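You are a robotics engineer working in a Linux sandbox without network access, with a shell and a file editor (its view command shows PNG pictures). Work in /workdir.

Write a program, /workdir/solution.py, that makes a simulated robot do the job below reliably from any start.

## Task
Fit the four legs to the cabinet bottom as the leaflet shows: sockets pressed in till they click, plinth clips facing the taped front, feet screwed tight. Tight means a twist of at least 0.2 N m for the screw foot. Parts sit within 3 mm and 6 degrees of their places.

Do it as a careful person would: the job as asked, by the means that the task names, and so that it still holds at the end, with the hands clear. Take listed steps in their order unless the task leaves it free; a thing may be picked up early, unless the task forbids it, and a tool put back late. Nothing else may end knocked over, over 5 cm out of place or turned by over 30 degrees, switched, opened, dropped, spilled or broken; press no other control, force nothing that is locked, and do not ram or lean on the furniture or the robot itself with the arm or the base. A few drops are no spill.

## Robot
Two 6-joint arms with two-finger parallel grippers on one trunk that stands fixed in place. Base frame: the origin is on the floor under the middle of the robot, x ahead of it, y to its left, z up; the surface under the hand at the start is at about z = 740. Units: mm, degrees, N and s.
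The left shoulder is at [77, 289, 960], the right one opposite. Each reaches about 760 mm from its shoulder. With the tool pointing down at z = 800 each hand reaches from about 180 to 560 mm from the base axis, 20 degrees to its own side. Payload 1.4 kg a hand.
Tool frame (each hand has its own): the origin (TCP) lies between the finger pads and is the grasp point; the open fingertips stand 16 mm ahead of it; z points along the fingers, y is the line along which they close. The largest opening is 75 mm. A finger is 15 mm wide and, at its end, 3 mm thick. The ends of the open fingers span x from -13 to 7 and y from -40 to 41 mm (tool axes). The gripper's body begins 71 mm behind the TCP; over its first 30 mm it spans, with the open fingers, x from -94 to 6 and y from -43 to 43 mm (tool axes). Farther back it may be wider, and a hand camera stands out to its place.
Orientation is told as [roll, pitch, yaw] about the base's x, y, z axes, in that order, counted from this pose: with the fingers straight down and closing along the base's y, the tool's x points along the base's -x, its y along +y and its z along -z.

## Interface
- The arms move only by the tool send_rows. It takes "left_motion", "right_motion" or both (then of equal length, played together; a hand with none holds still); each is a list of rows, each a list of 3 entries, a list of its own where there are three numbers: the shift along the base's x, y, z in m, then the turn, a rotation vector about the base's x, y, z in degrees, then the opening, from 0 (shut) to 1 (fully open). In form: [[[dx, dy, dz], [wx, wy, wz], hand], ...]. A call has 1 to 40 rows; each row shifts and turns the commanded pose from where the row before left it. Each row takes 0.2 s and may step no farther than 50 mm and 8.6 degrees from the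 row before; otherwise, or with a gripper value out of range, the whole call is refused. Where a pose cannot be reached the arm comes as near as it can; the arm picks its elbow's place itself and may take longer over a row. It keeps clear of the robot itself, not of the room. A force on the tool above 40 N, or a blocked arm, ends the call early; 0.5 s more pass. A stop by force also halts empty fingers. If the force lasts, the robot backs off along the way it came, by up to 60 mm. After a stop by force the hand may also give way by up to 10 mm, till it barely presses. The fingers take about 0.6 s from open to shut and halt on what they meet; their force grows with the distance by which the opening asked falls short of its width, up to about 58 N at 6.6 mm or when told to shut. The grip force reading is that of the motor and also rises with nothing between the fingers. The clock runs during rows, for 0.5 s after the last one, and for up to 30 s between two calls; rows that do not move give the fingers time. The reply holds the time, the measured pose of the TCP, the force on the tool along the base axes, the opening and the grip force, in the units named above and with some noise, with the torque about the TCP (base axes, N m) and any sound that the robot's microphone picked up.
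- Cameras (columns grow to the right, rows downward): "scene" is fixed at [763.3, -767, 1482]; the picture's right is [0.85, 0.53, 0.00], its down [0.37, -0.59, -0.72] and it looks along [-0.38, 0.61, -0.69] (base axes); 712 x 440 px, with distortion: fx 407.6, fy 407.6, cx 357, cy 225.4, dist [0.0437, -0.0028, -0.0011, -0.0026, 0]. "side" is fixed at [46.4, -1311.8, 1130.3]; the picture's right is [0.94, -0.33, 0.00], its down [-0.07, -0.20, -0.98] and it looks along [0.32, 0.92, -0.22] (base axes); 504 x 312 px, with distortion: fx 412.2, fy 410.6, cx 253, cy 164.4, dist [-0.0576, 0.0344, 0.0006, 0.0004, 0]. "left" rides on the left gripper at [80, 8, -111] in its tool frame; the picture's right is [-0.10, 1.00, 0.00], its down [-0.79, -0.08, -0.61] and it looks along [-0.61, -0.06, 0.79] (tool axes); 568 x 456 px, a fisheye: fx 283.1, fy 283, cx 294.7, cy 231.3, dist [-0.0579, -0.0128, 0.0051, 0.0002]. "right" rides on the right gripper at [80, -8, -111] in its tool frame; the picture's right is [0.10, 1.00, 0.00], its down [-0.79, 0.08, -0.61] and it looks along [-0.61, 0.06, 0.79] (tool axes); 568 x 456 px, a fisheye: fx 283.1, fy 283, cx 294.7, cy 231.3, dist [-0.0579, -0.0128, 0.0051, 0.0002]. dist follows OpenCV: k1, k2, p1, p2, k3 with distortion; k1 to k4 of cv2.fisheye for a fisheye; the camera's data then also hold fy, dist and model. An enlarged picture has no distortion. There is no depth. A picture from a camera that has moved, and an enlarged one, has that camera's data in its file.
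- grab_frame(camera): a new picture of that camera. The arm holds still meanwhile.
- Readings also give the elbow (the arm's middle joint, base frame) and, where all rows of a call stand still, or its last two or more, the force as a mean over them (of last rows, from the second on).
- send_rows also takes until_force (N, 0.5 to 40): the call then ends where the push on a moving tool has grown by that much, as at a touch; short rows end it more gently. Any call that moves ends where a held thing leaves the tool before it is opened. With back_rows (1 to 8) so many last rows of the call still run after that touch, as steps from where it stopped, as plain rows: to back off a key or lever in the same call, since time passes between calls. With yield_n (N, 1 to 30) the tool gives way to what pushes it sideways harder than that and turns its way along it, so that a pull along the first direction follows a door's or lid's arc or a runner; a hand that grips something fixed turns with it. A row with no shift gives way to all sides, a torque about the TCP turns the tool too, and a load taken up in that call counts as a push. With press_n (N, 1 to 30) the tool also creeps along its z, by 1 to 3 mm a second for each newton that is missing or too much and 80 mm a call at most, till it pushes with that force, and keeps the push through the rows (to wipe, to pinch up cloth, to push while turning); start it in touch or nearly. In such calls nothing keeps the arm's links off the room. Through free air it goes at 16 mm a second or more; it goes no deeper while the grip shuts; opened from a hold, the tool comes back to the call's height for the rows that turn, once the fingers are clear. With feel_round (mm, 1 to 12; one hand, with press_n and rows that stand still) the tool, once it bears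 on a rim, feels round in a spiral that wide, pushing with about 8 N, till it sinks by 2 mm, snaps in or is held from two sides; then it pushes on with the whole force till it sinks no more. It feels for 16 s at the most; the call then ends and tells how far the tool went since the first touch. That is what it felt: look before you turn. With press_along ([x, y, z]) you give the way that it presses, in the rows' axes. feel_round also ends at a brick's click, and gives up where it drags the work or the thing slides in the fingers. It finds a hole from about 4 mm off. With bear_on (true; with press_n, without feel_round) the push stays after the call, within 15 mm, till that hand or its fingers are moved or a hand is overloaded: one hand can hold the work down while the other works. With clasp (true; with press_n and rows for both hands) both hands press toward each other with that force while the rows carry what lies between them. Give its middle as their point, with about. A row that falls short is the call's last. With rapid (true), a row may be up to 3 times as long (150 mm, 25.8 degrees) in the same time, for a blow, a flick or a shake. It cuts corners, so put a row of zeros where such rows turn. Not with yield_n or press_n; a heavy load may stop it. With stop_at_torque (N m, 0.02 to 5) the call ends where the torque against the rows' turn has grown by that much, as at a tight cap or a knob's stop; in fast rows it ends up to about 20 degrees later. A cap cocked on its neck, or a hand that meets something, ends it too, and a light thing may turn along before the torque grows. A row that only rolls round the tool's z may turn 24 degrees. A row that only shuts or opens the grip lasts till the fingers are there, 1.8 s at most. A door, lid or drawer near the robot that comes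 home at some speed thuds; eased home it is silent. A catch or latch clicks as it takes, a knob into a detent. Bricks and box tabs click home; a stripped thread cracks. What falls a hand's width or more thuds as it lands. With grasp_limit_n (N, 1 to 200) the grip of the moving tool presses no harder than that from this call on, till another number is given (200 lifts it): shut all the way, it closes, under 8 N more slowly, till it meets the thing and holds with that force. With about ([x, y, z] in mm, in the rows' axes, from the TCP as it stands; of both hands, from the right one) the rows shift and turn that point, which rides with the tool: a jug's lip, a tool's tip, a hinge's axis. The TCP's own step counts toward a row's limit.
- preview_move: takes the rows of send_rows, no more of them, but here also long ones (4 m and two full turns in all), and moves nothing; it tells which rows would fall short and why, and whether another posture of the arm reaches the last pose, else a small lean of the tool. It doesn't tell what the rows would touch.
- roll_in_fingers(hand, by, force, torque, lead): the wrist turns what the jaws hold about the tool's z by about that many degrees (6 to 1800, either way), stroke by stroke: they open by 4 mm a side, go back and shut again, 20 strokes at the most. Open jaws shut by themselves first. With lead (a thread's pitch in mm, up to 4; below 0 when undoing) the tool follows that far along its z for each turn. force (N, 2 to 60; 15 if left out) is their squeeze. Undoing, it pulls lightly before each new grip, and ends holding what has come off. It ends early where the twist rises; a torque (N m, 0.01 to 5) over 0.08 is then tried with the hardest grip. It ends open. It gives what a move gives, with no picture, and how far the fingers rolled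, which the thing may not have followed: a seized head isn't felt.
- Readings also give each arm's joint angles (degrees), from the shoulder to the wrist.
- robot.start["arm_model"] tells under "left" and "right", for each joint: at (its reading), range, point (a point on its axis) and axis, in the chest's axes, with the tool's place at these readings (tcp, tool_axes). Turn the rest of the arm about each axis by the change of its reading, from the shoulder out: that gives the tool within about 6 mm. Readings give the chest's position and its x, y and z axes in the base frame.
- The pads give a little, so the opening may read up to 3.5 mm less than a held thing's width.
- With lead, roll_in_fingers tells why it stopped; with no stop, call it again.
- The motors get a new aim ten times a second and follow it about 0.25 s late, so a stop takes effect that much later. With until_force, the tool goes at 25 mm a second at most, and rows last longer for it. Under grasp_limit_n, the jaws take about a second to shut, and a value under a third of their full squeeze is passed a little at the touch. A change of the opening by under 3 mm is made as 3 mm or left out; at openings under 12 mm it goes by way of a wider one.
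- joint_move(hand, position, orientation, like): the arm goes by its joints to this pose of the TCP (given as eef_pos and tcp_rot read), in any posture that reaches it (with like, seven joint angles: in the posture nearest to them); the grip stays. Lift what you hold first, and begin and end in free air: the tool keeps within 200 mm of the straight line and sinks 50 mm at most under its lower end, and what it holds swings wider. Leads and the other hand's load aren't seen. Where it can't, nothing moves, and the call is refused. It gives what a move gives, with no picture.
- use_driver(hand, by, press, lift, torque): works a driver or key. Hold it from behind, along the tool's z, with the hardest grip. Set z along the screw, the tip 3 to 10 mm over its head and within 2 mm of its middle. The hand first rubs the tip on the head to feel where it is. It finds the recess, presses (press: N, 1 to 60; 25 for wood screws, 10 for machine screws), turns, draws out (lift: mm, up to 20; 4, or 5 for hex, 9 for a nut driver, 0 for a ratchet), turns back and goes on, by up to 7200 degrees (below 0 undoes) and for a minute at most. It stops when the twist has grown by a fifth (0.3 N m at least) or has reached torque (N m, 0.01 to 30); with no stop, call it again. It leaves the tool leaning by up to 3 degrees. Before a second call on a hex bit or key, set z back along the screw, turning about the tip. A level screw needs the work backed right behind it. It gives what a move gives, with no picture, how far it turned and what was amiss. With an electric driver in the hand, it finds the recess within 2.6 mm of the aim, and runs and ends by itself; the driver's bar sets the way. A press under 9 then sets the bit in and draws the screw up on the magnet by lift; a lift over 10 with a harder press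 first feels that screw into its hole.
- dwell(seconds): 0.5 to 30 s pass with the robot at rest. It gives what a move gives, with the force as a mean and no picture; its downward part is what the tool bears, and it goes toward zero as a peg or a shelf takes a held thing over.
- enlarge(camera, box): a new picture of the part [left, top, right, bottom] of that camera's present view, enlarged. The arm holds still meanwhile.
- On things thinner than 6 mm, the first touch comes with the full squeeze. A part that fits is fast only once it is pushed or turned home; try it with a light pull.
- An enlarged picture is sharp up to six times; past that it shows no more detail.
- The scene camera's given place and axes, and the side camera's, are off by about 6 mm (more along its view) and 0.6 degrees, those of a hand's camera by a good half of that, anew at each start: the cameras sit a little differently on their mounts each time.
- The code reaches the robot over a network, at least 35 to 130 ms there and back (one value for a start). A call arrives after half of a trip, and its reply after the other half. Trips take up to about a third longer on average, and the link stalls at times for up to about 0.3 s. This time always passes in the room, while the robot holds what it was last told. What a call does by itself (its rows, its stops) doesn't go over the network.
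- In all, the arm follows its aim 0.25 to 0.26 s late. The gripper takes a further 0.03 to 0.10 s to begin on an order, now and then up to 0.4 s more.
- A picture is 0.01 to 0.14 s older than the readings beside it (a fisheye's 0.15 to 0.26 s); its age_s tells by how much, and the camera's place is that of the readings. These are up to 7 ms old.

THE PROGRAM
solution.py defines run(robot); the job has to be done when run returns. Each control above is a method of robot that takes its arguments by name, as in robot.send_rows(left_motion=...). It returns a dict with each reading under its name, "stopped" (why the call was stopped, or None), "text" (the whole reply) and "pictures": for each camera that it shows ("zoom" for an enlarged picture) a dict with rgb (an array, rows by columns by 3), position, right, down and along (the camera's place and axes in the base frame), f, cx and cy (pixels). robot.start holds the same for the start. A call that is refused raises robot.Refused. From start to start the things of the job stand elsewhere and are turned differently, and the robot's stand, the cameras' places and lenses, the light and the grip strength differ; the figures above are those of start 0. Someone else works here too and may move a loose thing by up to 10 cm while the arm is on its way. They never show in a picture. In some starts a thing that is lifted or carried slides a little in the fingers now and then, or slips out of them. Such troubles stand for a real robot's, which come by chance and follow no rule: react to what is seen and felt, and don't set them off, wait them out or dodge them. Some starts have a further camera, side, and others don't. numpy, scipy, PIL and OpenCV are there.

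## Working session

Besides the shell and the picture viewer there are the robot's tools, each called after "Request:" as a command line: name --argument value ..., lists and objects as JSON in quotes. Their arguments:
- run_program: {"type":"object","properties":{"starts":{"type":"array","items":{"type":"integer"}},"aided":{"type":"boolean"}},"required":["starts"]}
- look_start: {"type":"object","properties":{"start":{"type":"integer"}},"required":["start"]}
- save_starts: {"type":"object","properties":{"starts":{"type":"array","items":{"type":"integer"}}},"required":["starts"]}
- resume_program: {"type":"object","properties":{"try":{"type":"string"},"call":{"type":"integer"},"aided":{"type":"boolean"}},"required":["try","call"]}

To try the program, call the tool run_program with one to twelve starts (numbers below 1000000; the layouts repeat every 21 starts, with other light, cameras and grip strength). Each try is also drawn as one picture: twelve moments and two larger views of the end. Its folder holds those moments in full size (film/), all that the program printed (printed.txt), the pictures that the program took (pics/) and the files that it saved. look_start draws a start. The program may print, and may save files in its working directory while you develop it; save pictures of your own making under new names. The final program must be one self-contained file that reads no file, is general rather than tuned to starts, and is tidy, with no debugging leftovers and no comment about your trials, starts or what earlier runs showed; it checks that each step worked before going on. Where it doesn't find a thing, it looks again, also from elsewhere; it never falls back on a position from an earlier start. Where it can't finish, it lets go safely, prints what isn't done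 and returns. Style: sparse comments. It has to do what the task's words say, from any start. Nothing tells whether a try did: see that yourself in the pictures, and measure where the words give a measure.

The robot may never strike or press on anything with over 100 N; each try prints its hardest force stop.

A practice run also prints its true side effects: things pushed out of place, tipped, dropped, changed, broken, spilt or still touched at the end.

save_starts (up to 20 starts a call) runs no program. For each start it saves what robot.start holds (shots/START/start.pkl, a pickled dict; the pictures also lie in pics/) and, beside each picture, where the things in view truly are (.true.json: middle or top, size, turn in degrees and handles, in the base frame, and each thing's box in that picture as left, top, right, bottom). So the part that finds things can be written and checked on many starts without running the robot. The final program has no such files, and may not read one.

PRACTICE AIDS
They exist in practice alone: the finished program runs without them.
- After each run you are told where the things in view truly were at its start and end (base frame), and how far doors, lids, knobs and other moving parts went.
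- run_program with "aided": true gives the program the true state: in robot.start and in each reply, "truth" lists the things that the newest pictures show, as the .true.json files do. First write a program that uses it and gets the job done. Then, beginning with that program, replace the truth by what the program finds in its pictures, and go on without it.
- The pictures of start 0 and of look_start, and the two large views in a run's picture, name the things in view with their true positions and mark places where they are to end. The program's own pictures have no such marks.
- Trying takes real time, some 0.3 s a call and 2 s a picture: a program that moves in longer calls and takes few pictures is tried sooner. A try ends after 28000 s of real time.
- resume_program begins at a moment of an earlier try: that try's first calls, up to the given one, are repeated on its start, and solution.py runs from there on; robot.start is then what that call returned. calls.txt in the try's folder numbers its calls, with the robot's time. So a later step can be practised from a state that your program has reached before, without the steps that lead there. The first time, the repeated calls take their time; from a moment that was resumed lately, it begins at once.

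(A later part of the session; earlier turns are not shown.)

Request:
run_program --starts '[21,22,23,26,29,30,31,32,33,35,37,40]' --aided true

```text
start 21: the program ran to its end; ended at 1544 s after 622 calls; force stops 0; side effects: none; picture: runs/022_start21/film.png
truly, at the start (base frame, mm): bottom panel middle [453.0, 1.0, 749.0], turned 175.0 degrees; leg tube middle [432.0, -347.0, 797.0], turned -41.0 degrees; leg tube middle [278.0, -217.0, 788.0], turned -80.0 degrees; leg tube middle [639.0, -334.0, 756.0], turned -91.0 degrees; leg tube middle [651.0, -264.0, 756.0], turned 79.0 degrees; plinth clip middle [359.0, 352.0, 759.0], turned -81.0 degrees; plinth clip middle [373.0, 258.0, 759.0], turned -81.0 degrees; leg socket middle [549.0, 382.0, 770.0], turned -81.0 degrees; leg socket middle [564.0, 288.0, 770.0], turned -81.0 degrees; leg socket middle [452.0, 367.0, 770.0], turned -81.0 degrees; leg socket middle [461.0, 257.0, 770.0], turned 50.0 degrees; screw foot middle [306.0, -317.0, 771.0], turned 141.0 degrees; screw foot middle [391.0, -449.0, 764.0], turned -176.0 degrees; screw foot middle [504.0, -322.0, 771.0], turned 105.0 degrees; screw foot middle [526.0, -501.0, 762.0], turned -140.0 degrees; leg board middle [435.0, -310.0, 749.0], turned -90.0 degrees
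truly, at the end (base frame, mm): bottom panel middle [452.0, 1.0, 749.0], turned 175.0 degrees; leg tube middle [534.0, -110.0, 810.0], turned -63.0 degrees; leg tube middle [552.0, 96.0, 810.0], turned -6.0 degrees; leg tube middle [370.0, 113.0, 810.0], turned 56.0 degrees; leg tube middle [351.0, -94.0, 810.0], turned -3.0 degrees; plinth clip middle [370.0, 118.0, 796.0], turned 176.0 degrees; plinth clip middle [553.0, 102.0, 796.0], turned 174.0 degrees; leg socket middle [534.0, -110.0, 767.0], turned 175.0 degrees; leg socket middle [351.0, -94.0, 767.0], turned 175.0 degrees; leg socket middle [369.0, 113.0, 767.0], turned -5.0 degrees; leg socket middle [553.0, 96.0, 767.0], turned -5.0 degrees; screw foot middle [351.0, -94.0, 862.0], turned -98.0 degrees; screw foot middle [552.0, 96.0, 863.0], turned -12.0 degrees; screw foot middle [533.0, -110.0, 863.0], turned 162.0 degrees; screw foot middle [370.0, 113.0, 862.0], turned -43.0 degrees; leg board middle [435.0, -310.0, 749.0], turned -90.0 degrees
All four legs are fitted.

start 22: the program ran to its end; ended at 1234 s after 460 calls; force stops 0; side effects: none; picture: runs/022_start22/film.png
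truly, at the start (base frame, mm): bottom panel middle [462.0, -30.0, 749.0], turned -94.0 degrees; leg tube middle [276.0, -282.0, 788.0], turned 48.0 degrees; leg tube middle [281.0, -219.0, 788.0], turned 178.0 degrees; leg tube middle [546.0, -361.0, 797.0], turned -121.0 degrees; leg tube middle [626.0, -314.0, 788.0], turned 137.0 degrees; plinth clip middle [360.0, 391.0, 759.0], turned -106.0 degrees; plinth clip middle [334.0, 299.0, 759.0], turned -106.0 degrees; leg socket middle [546.0, 339.0, 770.0], turned -106.0 degrees; leg socket middle [539.0, 243.0, 770.0], turned 64.0 degrees; leg socket middle [447.0, 356.0, 770.0], turned -24.0 degrees; leg socket middle [426.0, 274.0, 770.0], turned -106.0 degrees; screw foot middle [365.0, -306.0, 771.0], turned -178.0 degrees; screw foot middle [501.0, -517.0, 762.0], turned 82.0 degrees; screw foot middle [468.0, -325.0, 771.0], turned -90.0 degrees; screw foot middle [392.0, -468.0, 764.0], turned 166.0 degrees; socket board middle [443.0, 305.0, 750.0], turned -106.0 degrees
truly, at the end (base frame, mm): bottom panel middle [462.0, -30.0, 749.0], turned -94.0 degrees; leg tube middle [365.0, 70.0, 810.0], turned 24.0 degrees; leg tube middle [573.0, 53.0, 810.0], turned -153.0 degrees; leg tube middle [558.0, -130.0, 810.0], turned -95.0 degrees; leg tube middle [351.0, -114.0, 810.0], turned -151.0 degrees; plinth clip middle [359.0, 70.0, 796.0], turned -95.0 degrees; plinth clip middle [345.0, -114.0, 796.0], turned -95.0 degrees; leg socket middle [351.0, -114.0, 767.0], turned -94.0 degrees; leg socket middle [573.0, 53.0, 767.0], turned 86.0 degrees; leg socket middle [365.0, 69.0, 767.0], turned -94.0 degrees; leg socket middle [558.0, -130.0, 767.0], turned -94.0 degrees; screw foot middle [351.0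, -114.0, 862.0], turned -168.0 degrees; screw foot middle [558.0, -130.0, 862.0], turned 142.0 degrees; screw foot middle [365.0, 70.0, 862.0], turned 11.0 degrees; screw foot middle [573.0, 53.0, 862.0], turned -48.0 degrees; leg board middle [435.0, -310.0, 749.0], turned -90.0 degrees
All four legs are fitted.

start 23: the program ran to its end; ended at 1275 s after 487 calls; force stops 0; side effects: none; picture: runs/022_start23/film.png
truly, at the start (base frame, mm): bottom panel middle [511.0, 45.0, 749.0], turned 173.0 degrees; leg tube middle [455.0, -265.0, 797.0], turned -65.0 degrees; leg tube middle [453.0, -195.0, 797.0], turned -90.0 degrees; leg tube middle [517.0, -195.0, 797.0], turned -90.0 degrees; leg tube middle [682.0, -250.0, 788.0], turned -10.0 degrees; plinth clip middle [401.0, 430.0, 759.0], turned -97.0 degrees; plinth clip middle [388.0, 336.0, 759.0], turned -97.0 degrees; leg socket middle [592.0, 405.0, 770.0], turned -97.0 degrees; leg socket middle [579.0, 311.0, 770.0], turned -97.0 degrees; leg socket middle [494.0, 418.0, 770.0], turned -97.0 degrees; leg socket middle [471.0, 315.0, 770.0], turned -35.0 degrees; screw foot middle [386.0, -275.0, 771.0], turned -90.0 degrees; screw foot middle [470.0, -425.0, 762.0], turned 37.0 degrees; screw foot middle [518.0, -275.0, 771.0], turned -90.0 degrees; screw foot middle [579.0, -430.0, 762.0], turned -60.0 degrees; leg board middle [485.0, -260.0, 749.0], turned -90.0 degrees
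truly, at the end (base frame, mm): bottom panel middle [511.0, 45.0, 749.0], turned 173.0 degrees; leg tube middle [433.0, 160.0, 810.0], turned -68.0 degrees; leg tube middle [615.0, 137.0, 810.0], turned -67.0 degrees; leg tube middle [589.0, -69.0, 810.0], turned -125.0 degrees; leg tube middle [407.0, -45.0, 810.0], turned 52.0 degrees; plinth clip middle [616.0, 143.0, 796.0], turned 174.0 degrees; plinth clip middle [433.0, 166.0, 795.0], turned 173.0 degrees; leg socket middle [407.0, -46.0, 767.0], turned 173.0 degrees; leg socket middle [589.0, -69.0, 767.0], turned 173.0 degrees; leg socket middle [615.0, 137.0, 767.0], turned 173.0 degrees; leg socket middle [433.0, 160.0, 767.0], turned 173.0 degrees; screw foot middle [615.0, 137.0, 862.0], turned -27.0 degrees; screw foot middle [433.0, 160.0, 862.0], turned 83.0 degrees; screw foot middle [589.0, -68.0, 862.0], turned -41.0 degrees; screw foot middle [407.0, -45.0, 862.0], turned -1.0 degrees; socket board middle [495.0, 357.0, 750.0], turned -97.0 degrees
All four legs are fitted.

start 26: the program ran to its end; ended at 1424 s after 563 calls; force stops 0; side effects: none; picture: runs/022_start26/film.png
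truly, at the start (base frame, mm): bottom panel middle [495.0, 54.0, 749.0], turned -74.0 degrees; leg tube middle [389.0, -195.0, 797.0], turned -90.0 degrees; leg tube middle [330.0, -220.0, 788.0], turned 85.0 degrees; leg tube middle [437.0, -265.0, 797.0], turned -70.0 degrees; leg tube middle [679.0, -199.0, 788.0], turned -135.0 degrees; plinth clip middle [385.0, 415.0, 759.0], turned -83.0 degrees; plinth clip middle [397.0, 321.0, 759.0], turned -83.0 degrees; leg socket middle [576.0, 439.0, 770.0], turned -83.0 degrees; leg socket middle [588.0, 345.0, 770.0], turned -83.0 degrees; leg socket middle [479.0, 427.0, 770.0], turned -83.0 degrees; leg socket middle [491.0, 333.0, 770.0], turned -83.0 degrees; screw foot middle [362.0, -300.0, 771.0], turned 140.0 degrees; screw foot middle [462.0, -449.0, 762.0], turned 92.0 degrees; screw foot middle [518.0, -275.0, 771.0], turned -90.0 degrees; screw foot middle [524.0, -403.0, 764.0], turned -24.0 degrees; socket board middle [494.0, 368.0, 750.0], turned -83.0 degrees
truly, at the end (base frame, mm): bottom panel middle [493.0, 54.0, 749.0], turned -74.0 degrees; leg tube middle [567.0, 171.0, 810.0], turned -75.0 degrees; leg tube middle [617.0, -5.0, 811.0], turned 107.0 degrees; leg tube middle [418.0, -63.0, 810.0], turned -11.0 degrees; leg tube middle [367.0, 114.0, 810.0], turned -74.0 degrees; plinth clip middle [412.0, -65.0, 796.0], turned -77.0 degrees; plinth clip middle [362.0, 112.0, 796.0], turned -75.0 degrees; leg socket middle [367.0, 114.0, 767.0], turned -74.0 degrees; leg socket middle [418.0, -63.0, 767.0], turned -74.0 degrees; leg socket middle [567.0, 171.0, 767.0], turned -74.0 degrees; leg socket middle [618.0, -6.0, 768.0], turned -74.0 degrees; screw foot middle [567.0, 171.0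, 862.0], turned -157.0 degrees; screw foot middle [418.0, -63.0, 862.0], turned 142.0 degrees; screw foot middle [616.0, -5.0, 863.0], turned -21.0 degrees; screw foot middle [367.0, 115.0, 862.0], turned 114.0 degrees; socket board middle [494.0, 368.0, 750.0], turned -83.0 degrees
All four legs are fitted.

start 29: the program ran to its end; ended at 1386 s after 545 calls; force stops 0; side effects: none; picture: runs/022_start29/film.png
truly, at the start (base frame, mm): bottom panel middle [490.0, 49.0, 749.0], turned 8.0 degrees; leg tube middle [389.0, -195.0, 797.0], turned -90.0 degrees; leg tube middle [453.0, -195.0, 797.0], turned -90.0 degrees; leg tube middle [642.0, -273.0, 788.0], turned -174.0 degrees; leg tube middle [581.0, -195.0, 797.0], turned -90.0 degrees; plinth clip middle [377.0, 412.0, 759.0], turned -82.0 degrees; plinth clip middle [390.0, 318.0, 759.0], turned -82.0 degrees; leg socket middle [568.0, 438.0, 770.0], turned -82.0 degrees; leg socket middle [581.0, 344.0, 770.0], turned -82.0 degrees; leg socket middle [471.0, 425.0, 770.0], turned -82.0 degrees; leg socket middle [484.0, 330.0, 770.0], turned -82.0 degrees; screw foot middle [361.0, -311.0, 771.0], turned -157.0 degrees; screw foot middle [472.0, -405.0, 764.0], turned -153.0 degrees; screw foot middle [518.0, -275.0, 771.0], turned -90.0 degrees; screw foot middle [593.0, -355.0, 771.0], turned 21.0 degrees; leg board middle [485.0, -260.0, 749.0], turned -90.0 degrees
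truly, at the end (base frame, mm): bottom panel middle [490.0, 49.0, 749.0], turned 8.0 degrees; leg tube middle [566.0, 165.0, 810.0], turned -54.0 degrees; leg tube middle [413.0, -66.0, 810.0], turned -52.0 degrees; leg tube middle [384.0, 140.0, 810.0], turned -110.0 degrees; leg tube middle [595.0, -41.0, 810.0], turned -112.0 degrees; plinth clip middle [596.0, -46.0, 796.0], turned 7.0 degrees; plinth clip middle [413.0, -71.0, 795.0], turned 7.0 degrees; leg socket middle [384.0, 140.0, 767.0], turned -172.0 degrees; leg socket middle [413.0, -66.0, 767.0], turned -172.0 degrees; leg socket middle [595.0, -41.0, 767.0], turned -172.0 degrees; leg socket middle [567.0, 165.0, 767.0], turned -172.0 degrees; screw foot middle [566.0, 165.0, 862.0], turned -86.0 degrees; screw foot middle [595.0, -41.0, 863.0], turned 28.0 degrees; screw foot middle [413.0, -66.0, 862.0], turned -34.0 degrees; screw foot middle [384.0, 140.0, 862.0], turned 91.0 degrees; socket board middle [487.0, 366.0, 750.0], turned -82.0 degrees
All four legs are fitted.

start 30: the program ran to its end; ended at 1374 s after 523 calls; force stops 0; side effects: none; picture: runs/022_start30/film.png
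truly, at the start (base frame, mm): bottom panel middle [517.0, 52.0, 749.0], turned 78.0 degrees; leg tube middle [389.0, -195.0, 797.0], turned -90.0 degrees; leg tube middle [435.0, -271.0, 797.0], turned 132.0 degrees; leg tube middle [603.0, -278.0, 797.0], turned -96.0 degrees; leg tube middle [684.0, -211.0, 788.0], turned -16.0 degrees; plinth clip middle [371.0, 408.0, 759.0], turned -104.0 degrees; plinth clip middle [370.0, 322.0, 759.0], turned -95.0 degrees; leg socket middle [569.0, 401.0, 770.0], turned -95.0 degrees; leg socket middle [562.0, 307.0, 770.0], turned -95.0 degrees; leg socket middle [472.0, 409.0, 770.0], turned -95.0 degrees; leg socket middle [464.0, 314.0, 770.0], turned -95.0 degrees; screw foot middle [352.0, -304.0, 771.0], turned 44.0 degrees; screw foot middle [452.0, -341.0, 771.0], turned -90.0 degrees; screw foot middle [518.0, -275.0, 771.0], turned -90.0 degrees; screw foot middle [542.0, -360.0, 771.0], turned -125.0 degrees; socket board middle [475.0, 349.0, 750.0], turned -95.0 degrees
truly, at the end (base frame, mm): bottom panel middle [516.0, 52.0, 749.0], turned 78.0 degrees; leg tube middle [636.0, 120.0, 811.0], turned -42.0 degrees; leg tube middle [434.0, 165.0, 810.0], turned 135.0 degrees; leg tube middle [597.0, -60.0, 810.0], turned -100.0 degrees; leg tube middle [394.0, -14.0, 810.0], turned 19.0 degrees; plinth clip middle [642.0, 119.0, 796.0], turned 76.0 degrees; plinth clip middle [603.0, -61.0, 796.0], turned 79.0 degrees; leg socket middle [597.0, -60.0, 767.0], turned -102.0 degrees; leg socket middle [637.0, 120.0, 768.0], turned -102.0 degrees; leg socket middle [394.0, -15.0, 767.0], turned -102.0 degrees; leg socket middle [434.0, 164.0, 767.0], turned -102.0 degrees; screw foot middle [636.0,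 121.0, 863.0], turned 115.0 degrees; screw foot middle [394.0, -14.0, 862.0], turned -53.0 degrees; screw foot middle [434.0, 165.0, 862.0], turned -55.0 degrees; screw foot middle [597.0, -60.0, 862.0], turned -49.0 degrees; socket board middle [475.0, 349.0, 750.0], turned -95.0 degrees
All four legs are fitted.

start 31: the program ran to its end; ended at 1448 s after 570 calls; force stops 0; side effects: none; picture: runs/022_start31/film.png
truly, at the start (base frame, mm): bottom panel middle [433.0, -17.0, 749.0], turned -84.0 degrees; leg tube middle [276.0, -225.0, 788.0], turned -112.0 degrees; leg tube middle [402.0, -293.0, 797.0], turned 100.0 degrees; leg tube middle [630.0, -363.0, 788.0], turned 35.0 degrees; leg tube middle [639.0, -258.0, 756.0], turned 90.0 degrees; plinth clip middle [337.0, 361.0, 759.0], turned -85.0 degrees; plinth clip middle [345.0, 266.0, 759.0], turned -85.0 degrees; leg socket middle [529.0, 377.0, 770.0], turned -85.0 degrees; leg socket middle [537.0, 282.0, 770.0], turned -85.0 degrees; leg socket middle [432.0, 369.0, 770.0], turned -85.0 degrees; leg socket middle [439.0, 274.0, 770.0], turned -85.0 degrees; screw foot middle [336.0, -325.0, 771.0], turned -90.0 degrees; screw foot middle [392.0, -450.0, 762.0], turned 169.0 degrees; screw foot middle [468.0, -325.0, 771.0], turned -90.0 degrees; screw foot middle [530.0, -428.0, 771.0], turned -82.0 degrees; leg board middle [435.0, -310.0, 749.0], turned -90.0 degrees
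truly, at the end (base frame, mm): bottom panel middle [433.0, -16.0, 749.0], turned -85.0 degrees; leg tube middle [527.0, 85.0, 810.0], turned -87.0 degrees; leg tube middle [545.0, -98.0, 810.0], turned 156.0 degrees; leg tube middle [338.0, -118.0, 810.0], turned 37.0 degrees; leg tube middle [320.0, 66.0, 810.0], turned 38.0 degrees; plinth clip middle [332.0, -118.0, 796.0], turned -86.0 degrees; plinth clip middle [315.0, 64.0, 796.0], turned -84.0 degrees; leg socket middle [338.0, -118.0, 767.0], turned -85.0 degrees; leg socket middle [320.0, 66.0, 767.0], turned -85.0 degrees; leg socket middle [527.0, 85.0, 767.0], turned -85.0 degrees; leg socket middle [545.0, -98.0, 767.0], turned -85.0 degrees; screw foot middle [320.0, 66.0, 862.0], turned -72.0 degrees; screw foot middle [338.0, -118.0, 862.0], turned -110.0 degrees; screw foot middle [545.0, -98.0, 862.0], turned -11.0 degrees; screw foot middle [527.0, 85.0, 862.0], turned -60.0 degrees; leg board middle [435.0, -310.0, 749.0], turned -90.0 degrees
All four legs are fitted.

start 32: the program ran to its end; ended at 1365 s after 540 calls; force stops 0; side effects: none; picture: runs/022_start32/film.png
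truly, at the start (base frame, mm): bottom panel middle [502.0, 75.0, 749.0], turned -93.0 degrees; leg tube middle [389.0, -195.0, 797.0], turned -90.0 degrees; leg tube middle [459.0, -236.0, 797.0], turned 93.0 degrees; leg tube middle [548.0, -252.0, 797.0], turned 76.0 degrees; leg tube middle [665.0, -139.0, 788.0], turned -31.0 degrees; plinth clip middle [375.0, 410.0, 759.0], turned -89.0 degrees; plinth clip middle [360.0, 311.0, 759.0], turned 64.0 degrees; leg socket middle [568.0, 414.0, 770.0], turned -89.0 degrees; leg socket middle [570.0, 319.0, 770.0], turned -89.0 degrees; leg socket middle [470.0, 412.0, 770.0], turned -89.0 degrees; leg socket middle [454.0, 306.0, 770.0], turned 25.0 degrees; screw foot middle [394.0, -320.0, 771.0], turned -24.0 degrees; screw foot middle [488.0, -470.0, 762.0], turned -96.0 degrees; screw foot middle [479.0, -313.0, 771.0], turned 95.0 degrees; screw foot middle [588.0, -410.0, 764.0], turned -24.0 degrees; socket board middle [479.0, 352.0, 750.0], turned -89.0 degrees
truly, at the end (base frame, mm): bottom panel middle [501.0, 74.0, 749.0], turned -93.0 degrees; leg tube middle [610.0, 160.0, 810.0], turned -33.0 degrees; leg tube middle [403.0, 171.0, 810.0], turned 148.0 degrees; leg tube middle [599.0, -24.0, 811.0], turned 89.0 degrees; leg tube middle [392.0, -12.0, 810.0], turned -32.0 degrees; plinth clip middle [396.0, 171.0, 796.0], turned -92.0 degrees; plinth clip middle [387.0, -11.0, 796.0], turned -95.0 degrees; leg socket middle [599.0, -24.0, 767.0], turned -93.0 degrees; leg socket middle [402.0, 171.0, 767.0], turned -93.0 degrees; leg socket middle [610.0, 160.0, 767.0], turned -93.0 degrees; leg socket middle [392.0, -12.0, 767.0], turned -93.0 degrees; screw foot middle [403.0, 171.0,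 862.0], turned -4.0 degrees; screw foot middle [610.0, 160.0, 862.0], turned -34.0 degrees; screw foot middle [598.0, -24.0, 863.0], turned 109.0 degrees; screw foot middle [392.0, -12.0, 862.0], turned 73.0 degrees; socket board middle [479.0, 352.0, 750.0], turned -89.0 degrees
All four legs are fitted.

start 33: the program ran to its end; ended at 1265 s after 489 calls; force stops 0; side effects: none; picture: runs/022_start33/film.png
truly, at the start (base frame, mm): bottom panel middle [484.0, -45.0, 749.0], turned -82.0 degrees; leg tube middle [389.0, -295.0, 797.0], turned -90.0 degrees; leg tube middle [327.0, -415.0, 788.0], turned 9.0 degrees; leg tube middle [640.0, -372.0, 788.0], turned 53.0 degrees; leg tube middle [678.0, -305.0, 788.0], turned 72.0 degrees; plinth clip middle [415.0, 307.0, 759.0], turned -86.0 degrees; plinth clip middle [422.0, 212.0, 759.0], turned -86.0 degrees; leg socket middle [608.0, 320.0, 770.0], turned -86.0 degrees; leg socket middle [614.0, 226.0, 770.0], turned -86.0 degrees; leg socket middle [510.0, 314.0, 770.0], turned -86.0 degrees; leg socket middle [516.0, 219.0, 770.0], turned -86.0 degrees; screw foot middle [386.0, -375.0, 771.0], turned -90.0 degrees; screw foot middle [478.0, -473.0, 771.0], turned 136.0 degrees; screw foot middle [510.0, -355.0, 771.0], turned 126.0 degrees; screw foot middle [594.0, -473.0, 771.0], turned -5.0 degrees; leg board middle [485.0, -360.0, 749.0], turned -90.0 degrees
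truly, at the end (base frame, mm): bottom panel middle [484.0, -46.0, 749.0], turned -82.0 degrees; leg tube middle [600.0, -122.0, 810.0], turned -23.0 degrees; leg tube middle [394.0, -151.0, 810.0], turned 98.0 degrees; leg tube middle [573.0, 61.0, 811.0], turned 99.0 degrees; leg tube middle [368.0, 31.0, 810.0], turned 99.0 degrees; plinth clip middle [362.0, 30.0, 796.0], turned -81.0 degrees; plinth clip middle [388.0, -153.0, 796.0], turned -82.0 degrees; leg socket middle [368.0, 31.0, 767.0], turned -82.0 degrees; leg socket middle [394.0, -151.0, 767.0], turned -82.0 degrees; leg socket middle [600.0, -122.0, 767.0], turned -82.0 degrees; leg socket middle [573.0, 60.0, 768.0], turned -82.0 degrees; screw foot middle [394.0, -151.0, 862.0], turned -40.0 degrees; screw foot middle [573.0, 62.0, 863.0], turned -178.0 degrees; screw foot middle [600.0, -122.0, 862.0], turned 144.0 degrees; screw foot middle [368.0, 31.0, 862.0], turned 75.0 degrees; leg board middle [485.0, -360.0, 749.0], turned -90.0 degrees
All four legs are fitted.

start 35: the program ran to its end; ended at 1372 s after 534 calls; force stops 0; side effects: none; picture: runs/022_start35/film.png
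truly, at the start (base frame, mm): bottom panel middle [385.0, 47.0, 749.0], turned 92.0 degrees; leg tube middle [289.0, -195.0, 797.0], turned -90.0 degrees; leg tube middle [343.0, -254.0, 797.0], turned 173.0 degrees; leg tube middle [542.0, -320.0, 788.0], turned 55.0 degrees; leg tube middle [498.0, -152.0, 797.0], turned 128.0 degrees; plinth clip middle [287.0, 437.0, 759.0], turned 111.0 degrees; plinth clip middle [290.0, 328.0, 759.0], turned -88.0 degrees; leg socket middle [480.0, 428.0, 770.0], turned -88.0 degrees; leg socket middle [483.0, 333.0, 770.0], turned -88.0 degrees; leg socket middle [393.0, 416.0, 770.0], turned 5.0 degrees; leg socket middle [385.0, 330.0, 770.0], turned -88.0 degrees; screw foot middle [248.0, -261.0, 771.0], turned -107.0 degrees; screw foot middle [382.0, -376.0, 771.0], turned 164.0 degrees; screw foot middle [418.0, -275.0, 771.0], turned -90.0 degrees; screw foot middle [464.0, -374.0, 771.0], turned -79.0 degrees; socket board middle [392.0, 366.0, 750.0], turned -88.0 degrees
truly, at the end (base frame, mm): bottom panel middle [377.0, 48.0, 749.0], turned 91.0 degrees; leg tube middle [480.0, 141.0, 810.0], turned -32.0 degrees; leg tube middle [273.0, -45.0, 810.0], turned 151.0 degrees; leg tube middle [272.0, 139.0, 810.0], turned 92.0 degrees; leg tube middle [482.0, -43.0, 810.0], turned 149.0 degrees; plinth clip middle [486.0, 141.0, 795.0], turned 89.0 degrees; plinth clip middle [487.0, -44.0, 795.0], turned 90.0 degrees; leg socket middle [274.0, -45.0, 767.0], turned -89.0 degrees; leg socket middle [481.0, -43.0, 767.0], turned -89.0 degrees; leg socket middle [272.0, 139.0, 767.0], turned -90.0 degrees; leg socket middle [480.0, 141.0, 767.0], turned -89.0 degrees; screw foot middle [480.0, 141.0, 862.0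], turned -6.0 degrees; screw foot middle [273.0, -45.0, 862.0], turned -168.0 degrees; screw foot middle [272.0, 139.0, 862.0], turned 40.0 degrees; screw foot middle [482.0, -43.0, 862.0], turned -58.0 degrees; socket board middle [392.0, 366.0, 750.0], turned -88.0 degrees
All four legs are fitted.

start 37: the program ran to its end; ended at 1335 s after 503 calls; force stops 0; side effects: none; picture: runs/022_start37/film.png
truly, at the start (base frame, mm): bottom panel middle [485.0, -3.0, 749.0], turned -82.0 degrees; leg tube middle [389.0, -245.0, 797.0], turned -90.0 degrees; leg tube middle [453.0, -245.0, 797.0], turned -90.0 degrees; leg tube middle [386.0, -307.0, 797.0], turned -166.0 degrees; leg tube middle [652.0, -194.0, 788.0], turned 154.0 degrees; plinth clip middle [378.0, 338.0, 759.0], turned -89.0 degrees; plinth clip middle [380.0, 243.0, 759.0], turned -89.0 degrees; leg socket middle [586.0, 355.0, 770.0], turned 23.0 degrees; leg socket middle [572.0, 245.0, 770.0], turned -89.0 degrees; leg socket middle [473.0, 339.0, 770.0], turned -89.0 degrees; leg socket middle [474.0, 244.0, 770.0], turned -89.0 degrees; screw foot middle [460.0, -353.0, 771.0], turned 177.0 degrees; screw foot middle [450.0, -448.0, 764.0], turned -180.0 degrees; screw foot middle [601.0, -389.0, 771.0], turned 73.0 degrees; screw foot middle [513.0, -515.0, 762.0], turned -87.0 degrees; socket board middle [482.0, 279.0, 750.0], turned -89.0 degrees
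truly, at the end (base frame, mm): bottom panel middle [482.0, 0.0, 749.0], turned -82.0 degrees; leg tube middle [573.0, 106.0, 811.0], turned -81.0 degrees; leg tube middle [392.0, -106.0, 810.0], turned -83.0 degrees; leg tube middle [598.0, -77.0, 810.0], turned 158.0 degrees; leg tube middle [366.0, 76.0, 810.0], turned -139.0 degrees; plinth clip middle [386.0, -107.0, 796.0], turned -83.0 degrees; plinth clip middle [361.0, 75.0, 796.0], turned -82.0 degrees; leg socket middle [366.0, 76.0, 767.0], turned -82.0 degrees; leg socket middle [392.0, -106.0, 767.0], turned -82.0 degrees; leg socket middle [572.0, 106.0, 767.0], turned -82.0 degrees; leg socket middle [598.0, -77.0, 767.0], turned -82.0 degrees; screw foot middle [392.0, -106.0, 862.0], turned -144.0 degrees; screw foot middle [573.0, 106.0, 863.0], turned -38.0 degrees; screw foot middle [366.0, 76.0, 862.0], turned 150.0 degrees; screw foot middle [597.0, -76.0, 862.0], turned -26.0 degrees; leg board middle [485.0, -310.0, 749.0], turned -90.0 degrees
All four legs are fitted.

start 40: the program ran to its end; ended at 1290 s after 500 calls; force stops 0; side effects: none; picture: runs/022_start40/film.png
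truly, at the start (base frame, mm): bottom panel middle [421.0, -10.0, 749.0], turned -178.0 degrees; leg tube middle [227.0, -237.0, 788.0], turned -117.0 degrees; leg tube middle [353.0, -245.0, 797.0], turned -90.0 degrees; leg tube middle [227.0, -293.0, 788.0], turned -177.0 degrees; leg tube middle [582.0, -245.0, 756.0], turned -95.0 degrees; plinth clip middle [308.0, 370.0, 759.0], turned -97.0 degrees; plinth clip middle [297.0, 275.0, 759.0], turned -97.0 degrees; leg socket middle [500.0, 346.0, 770.0], turned -97.0 degrees; leg socket middle [488.0, 252.0, 770.0], turned -97.0 degrees; leg socket middle [402.0, 358.0, 770.0], turned -97.0 degrees; leg socket middle [391.0, 264.0, 770.0], turned -97.0 degrees; screw foot middle [264.0, -383.0, 771.0], turned -37.0 degrees; screw foot middle [352.0, -391.0, 771.0], turned -90.0 degrees; screw foot middle [418.0, -325.0, 771.0], turned -90.0 degrees; screw foot middle [451.0, -456.0, 764.0], turned 178.0 degrees; leg board middle [385.0, -310.0, 749.0], turned -90.0 degrees
truly, at the end (base frame, mm): bottom panel middle [421.0, -10.0, 749.0], turned -178.0 degrees; leg tube middle [510.0, 96.0, 810.0], turned -61.0 degrees; leg tube middle [516.0, -111.0, 811.0], turned 4.0 degrees; leg tube middle [333.0, -117.0, 810.0], turned -59.0 degrees; leg tube middle [326.0, 90.0, 810.0], turned 123.0 degrees; plinth clip middle [509.0, 102.0, 795.0], turned -177.0 degrees; plinth clip middle [325.0, 95.0, 796.0], turned -178.0 degrees; leg socket middle [516.0, -111.0, 767.0], turned -178.0 degrees; leg socket middle [326.0, 90.0, 767.0], turned -178.0 degrees; leg socket middle [510.0, 96.0, 767.0], turned -178.0 degrees; leg socket middle [332.0, -117.0, 767.0], turned -178.0 degrees; screw foot middle [326.0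, 90.0, 862.0], turned -41.0 degrees; screw foot middle [333.0, -117.0, 862.0], turned 19.0 degrees; screw foot middle [515.0, -111.0, 863.0], turned 2.0 degrees; screw foot middle [510.0, 96.0, 862.0], turned -26.0 degrees; leg board middle [385.0, -310.0, 749.0], turned -90.0 degrees
All four legs are fitted.
```

```bash
cd /workdir && cp -r src /tmp/src_022 && for s in 21 22 23 26 29 30 31 32 33 35 37 40; do echo "== $s"; grep '>>>' runs/022_start$s/dev.txt | cut -c1-200; done; ls runs/022_start26 | head -50
```

```text
== 21
 195  370 >>> tube at (92, -104): it lies differently in the fingers.
 197  371 >>> tube at (92, -104): it lies differently in the fingers.
 199  375 >>> tube at (92, -104): it lies differently in the fingers.
 201  380 >>> tube at (92, -104): it lies differently in the fingers.
 219  422 >>> tube at (92, -104): it is not on its leg.
 622 1544 >>> All four legs are fitted.
== 22
 460 1234 >>> All four legs are fitted.
== 23
  87  179 >>> socket at (-92, -104): it does not go in.
 487 1275 >>> All four legs are fitted.
== 26
 563 1424 >>> All four legs are fitted.
== 29
 545 1386 >>> All four legs are fitted.
== 30
 523 1374 >>> All four legs are fitted.
== 31
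 123  248 >>> socket at (-92, -104): it is not where it was.
 570 1448 >>> All four legs are fitted.
== 32
 110  218 >>> socket at (-92, -104): it is not where it was.
 540 1364 >>> All four legs are fitted.
== 33
 489 1265 >>> All four legs are fitted.
== 35
  94  197 >>> socket at (92, -104): it is not where it was.
 183  364 >>> socket at (92, 104): the seat does not show where it was.
 372  808 >>> foot at (92, -104): the grasp missed.
 534 1372 >>> All four legs are fitted.
== 37
 119  243 >>> socket at (92, -104): it does not go in.
 430 1096 >>> foot at (-92, -104): it lies differently in the fingers.
 503 1335 >>> All four legs are fitted.
== 40
 500 1290 >>> All four legs are fitted.
calls.txt
dev.txt
film
film.png
log.pkl
pics
printed.txt
s0073_panel.jpg
s0075_loose.jpg
s0081_load.jpg
s0091_fitted.jpg
s0093_loose.jpg
s0098_load.jpg
s0108_fitted.jpg
s0110_loose.jpg
s0117_load.jpg
s0124_fitted.jpg
s0126_loose.jpg
s0133_load.jpg
s0143_fitted.jpg
s0145_loose.jpg
s0151_load.jpg
s0161_fitted.jpg
s0163_loose.jpg
s0170_load.jpg
s0178_fitted.jpg
s0181_loose.jpg
s0188_load.jpg
s0198_fitted.jpg
s0200_loose.jpg
s0206_load.jpg
s0214_fitted.jpg
s0217_loose.jpg
s0224_load.jpg
s0234_fitted.jpg
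s0236_loose.jpg
s0242_load.jpg
s0251_fitted.jpg
s0254_loose.jpg
s0260_load.jpg
s0267_fitted.jpg
s0269_fitted.jpg
s0326_fitted.jpg
s0328_fitted.jpg
s0337_fitted.jpg
s0340_loose.jpg
s0348_load.jpg
s0355_fitted.jpg
s0357_fitted.jpg
s0400_fitted.jpg
```

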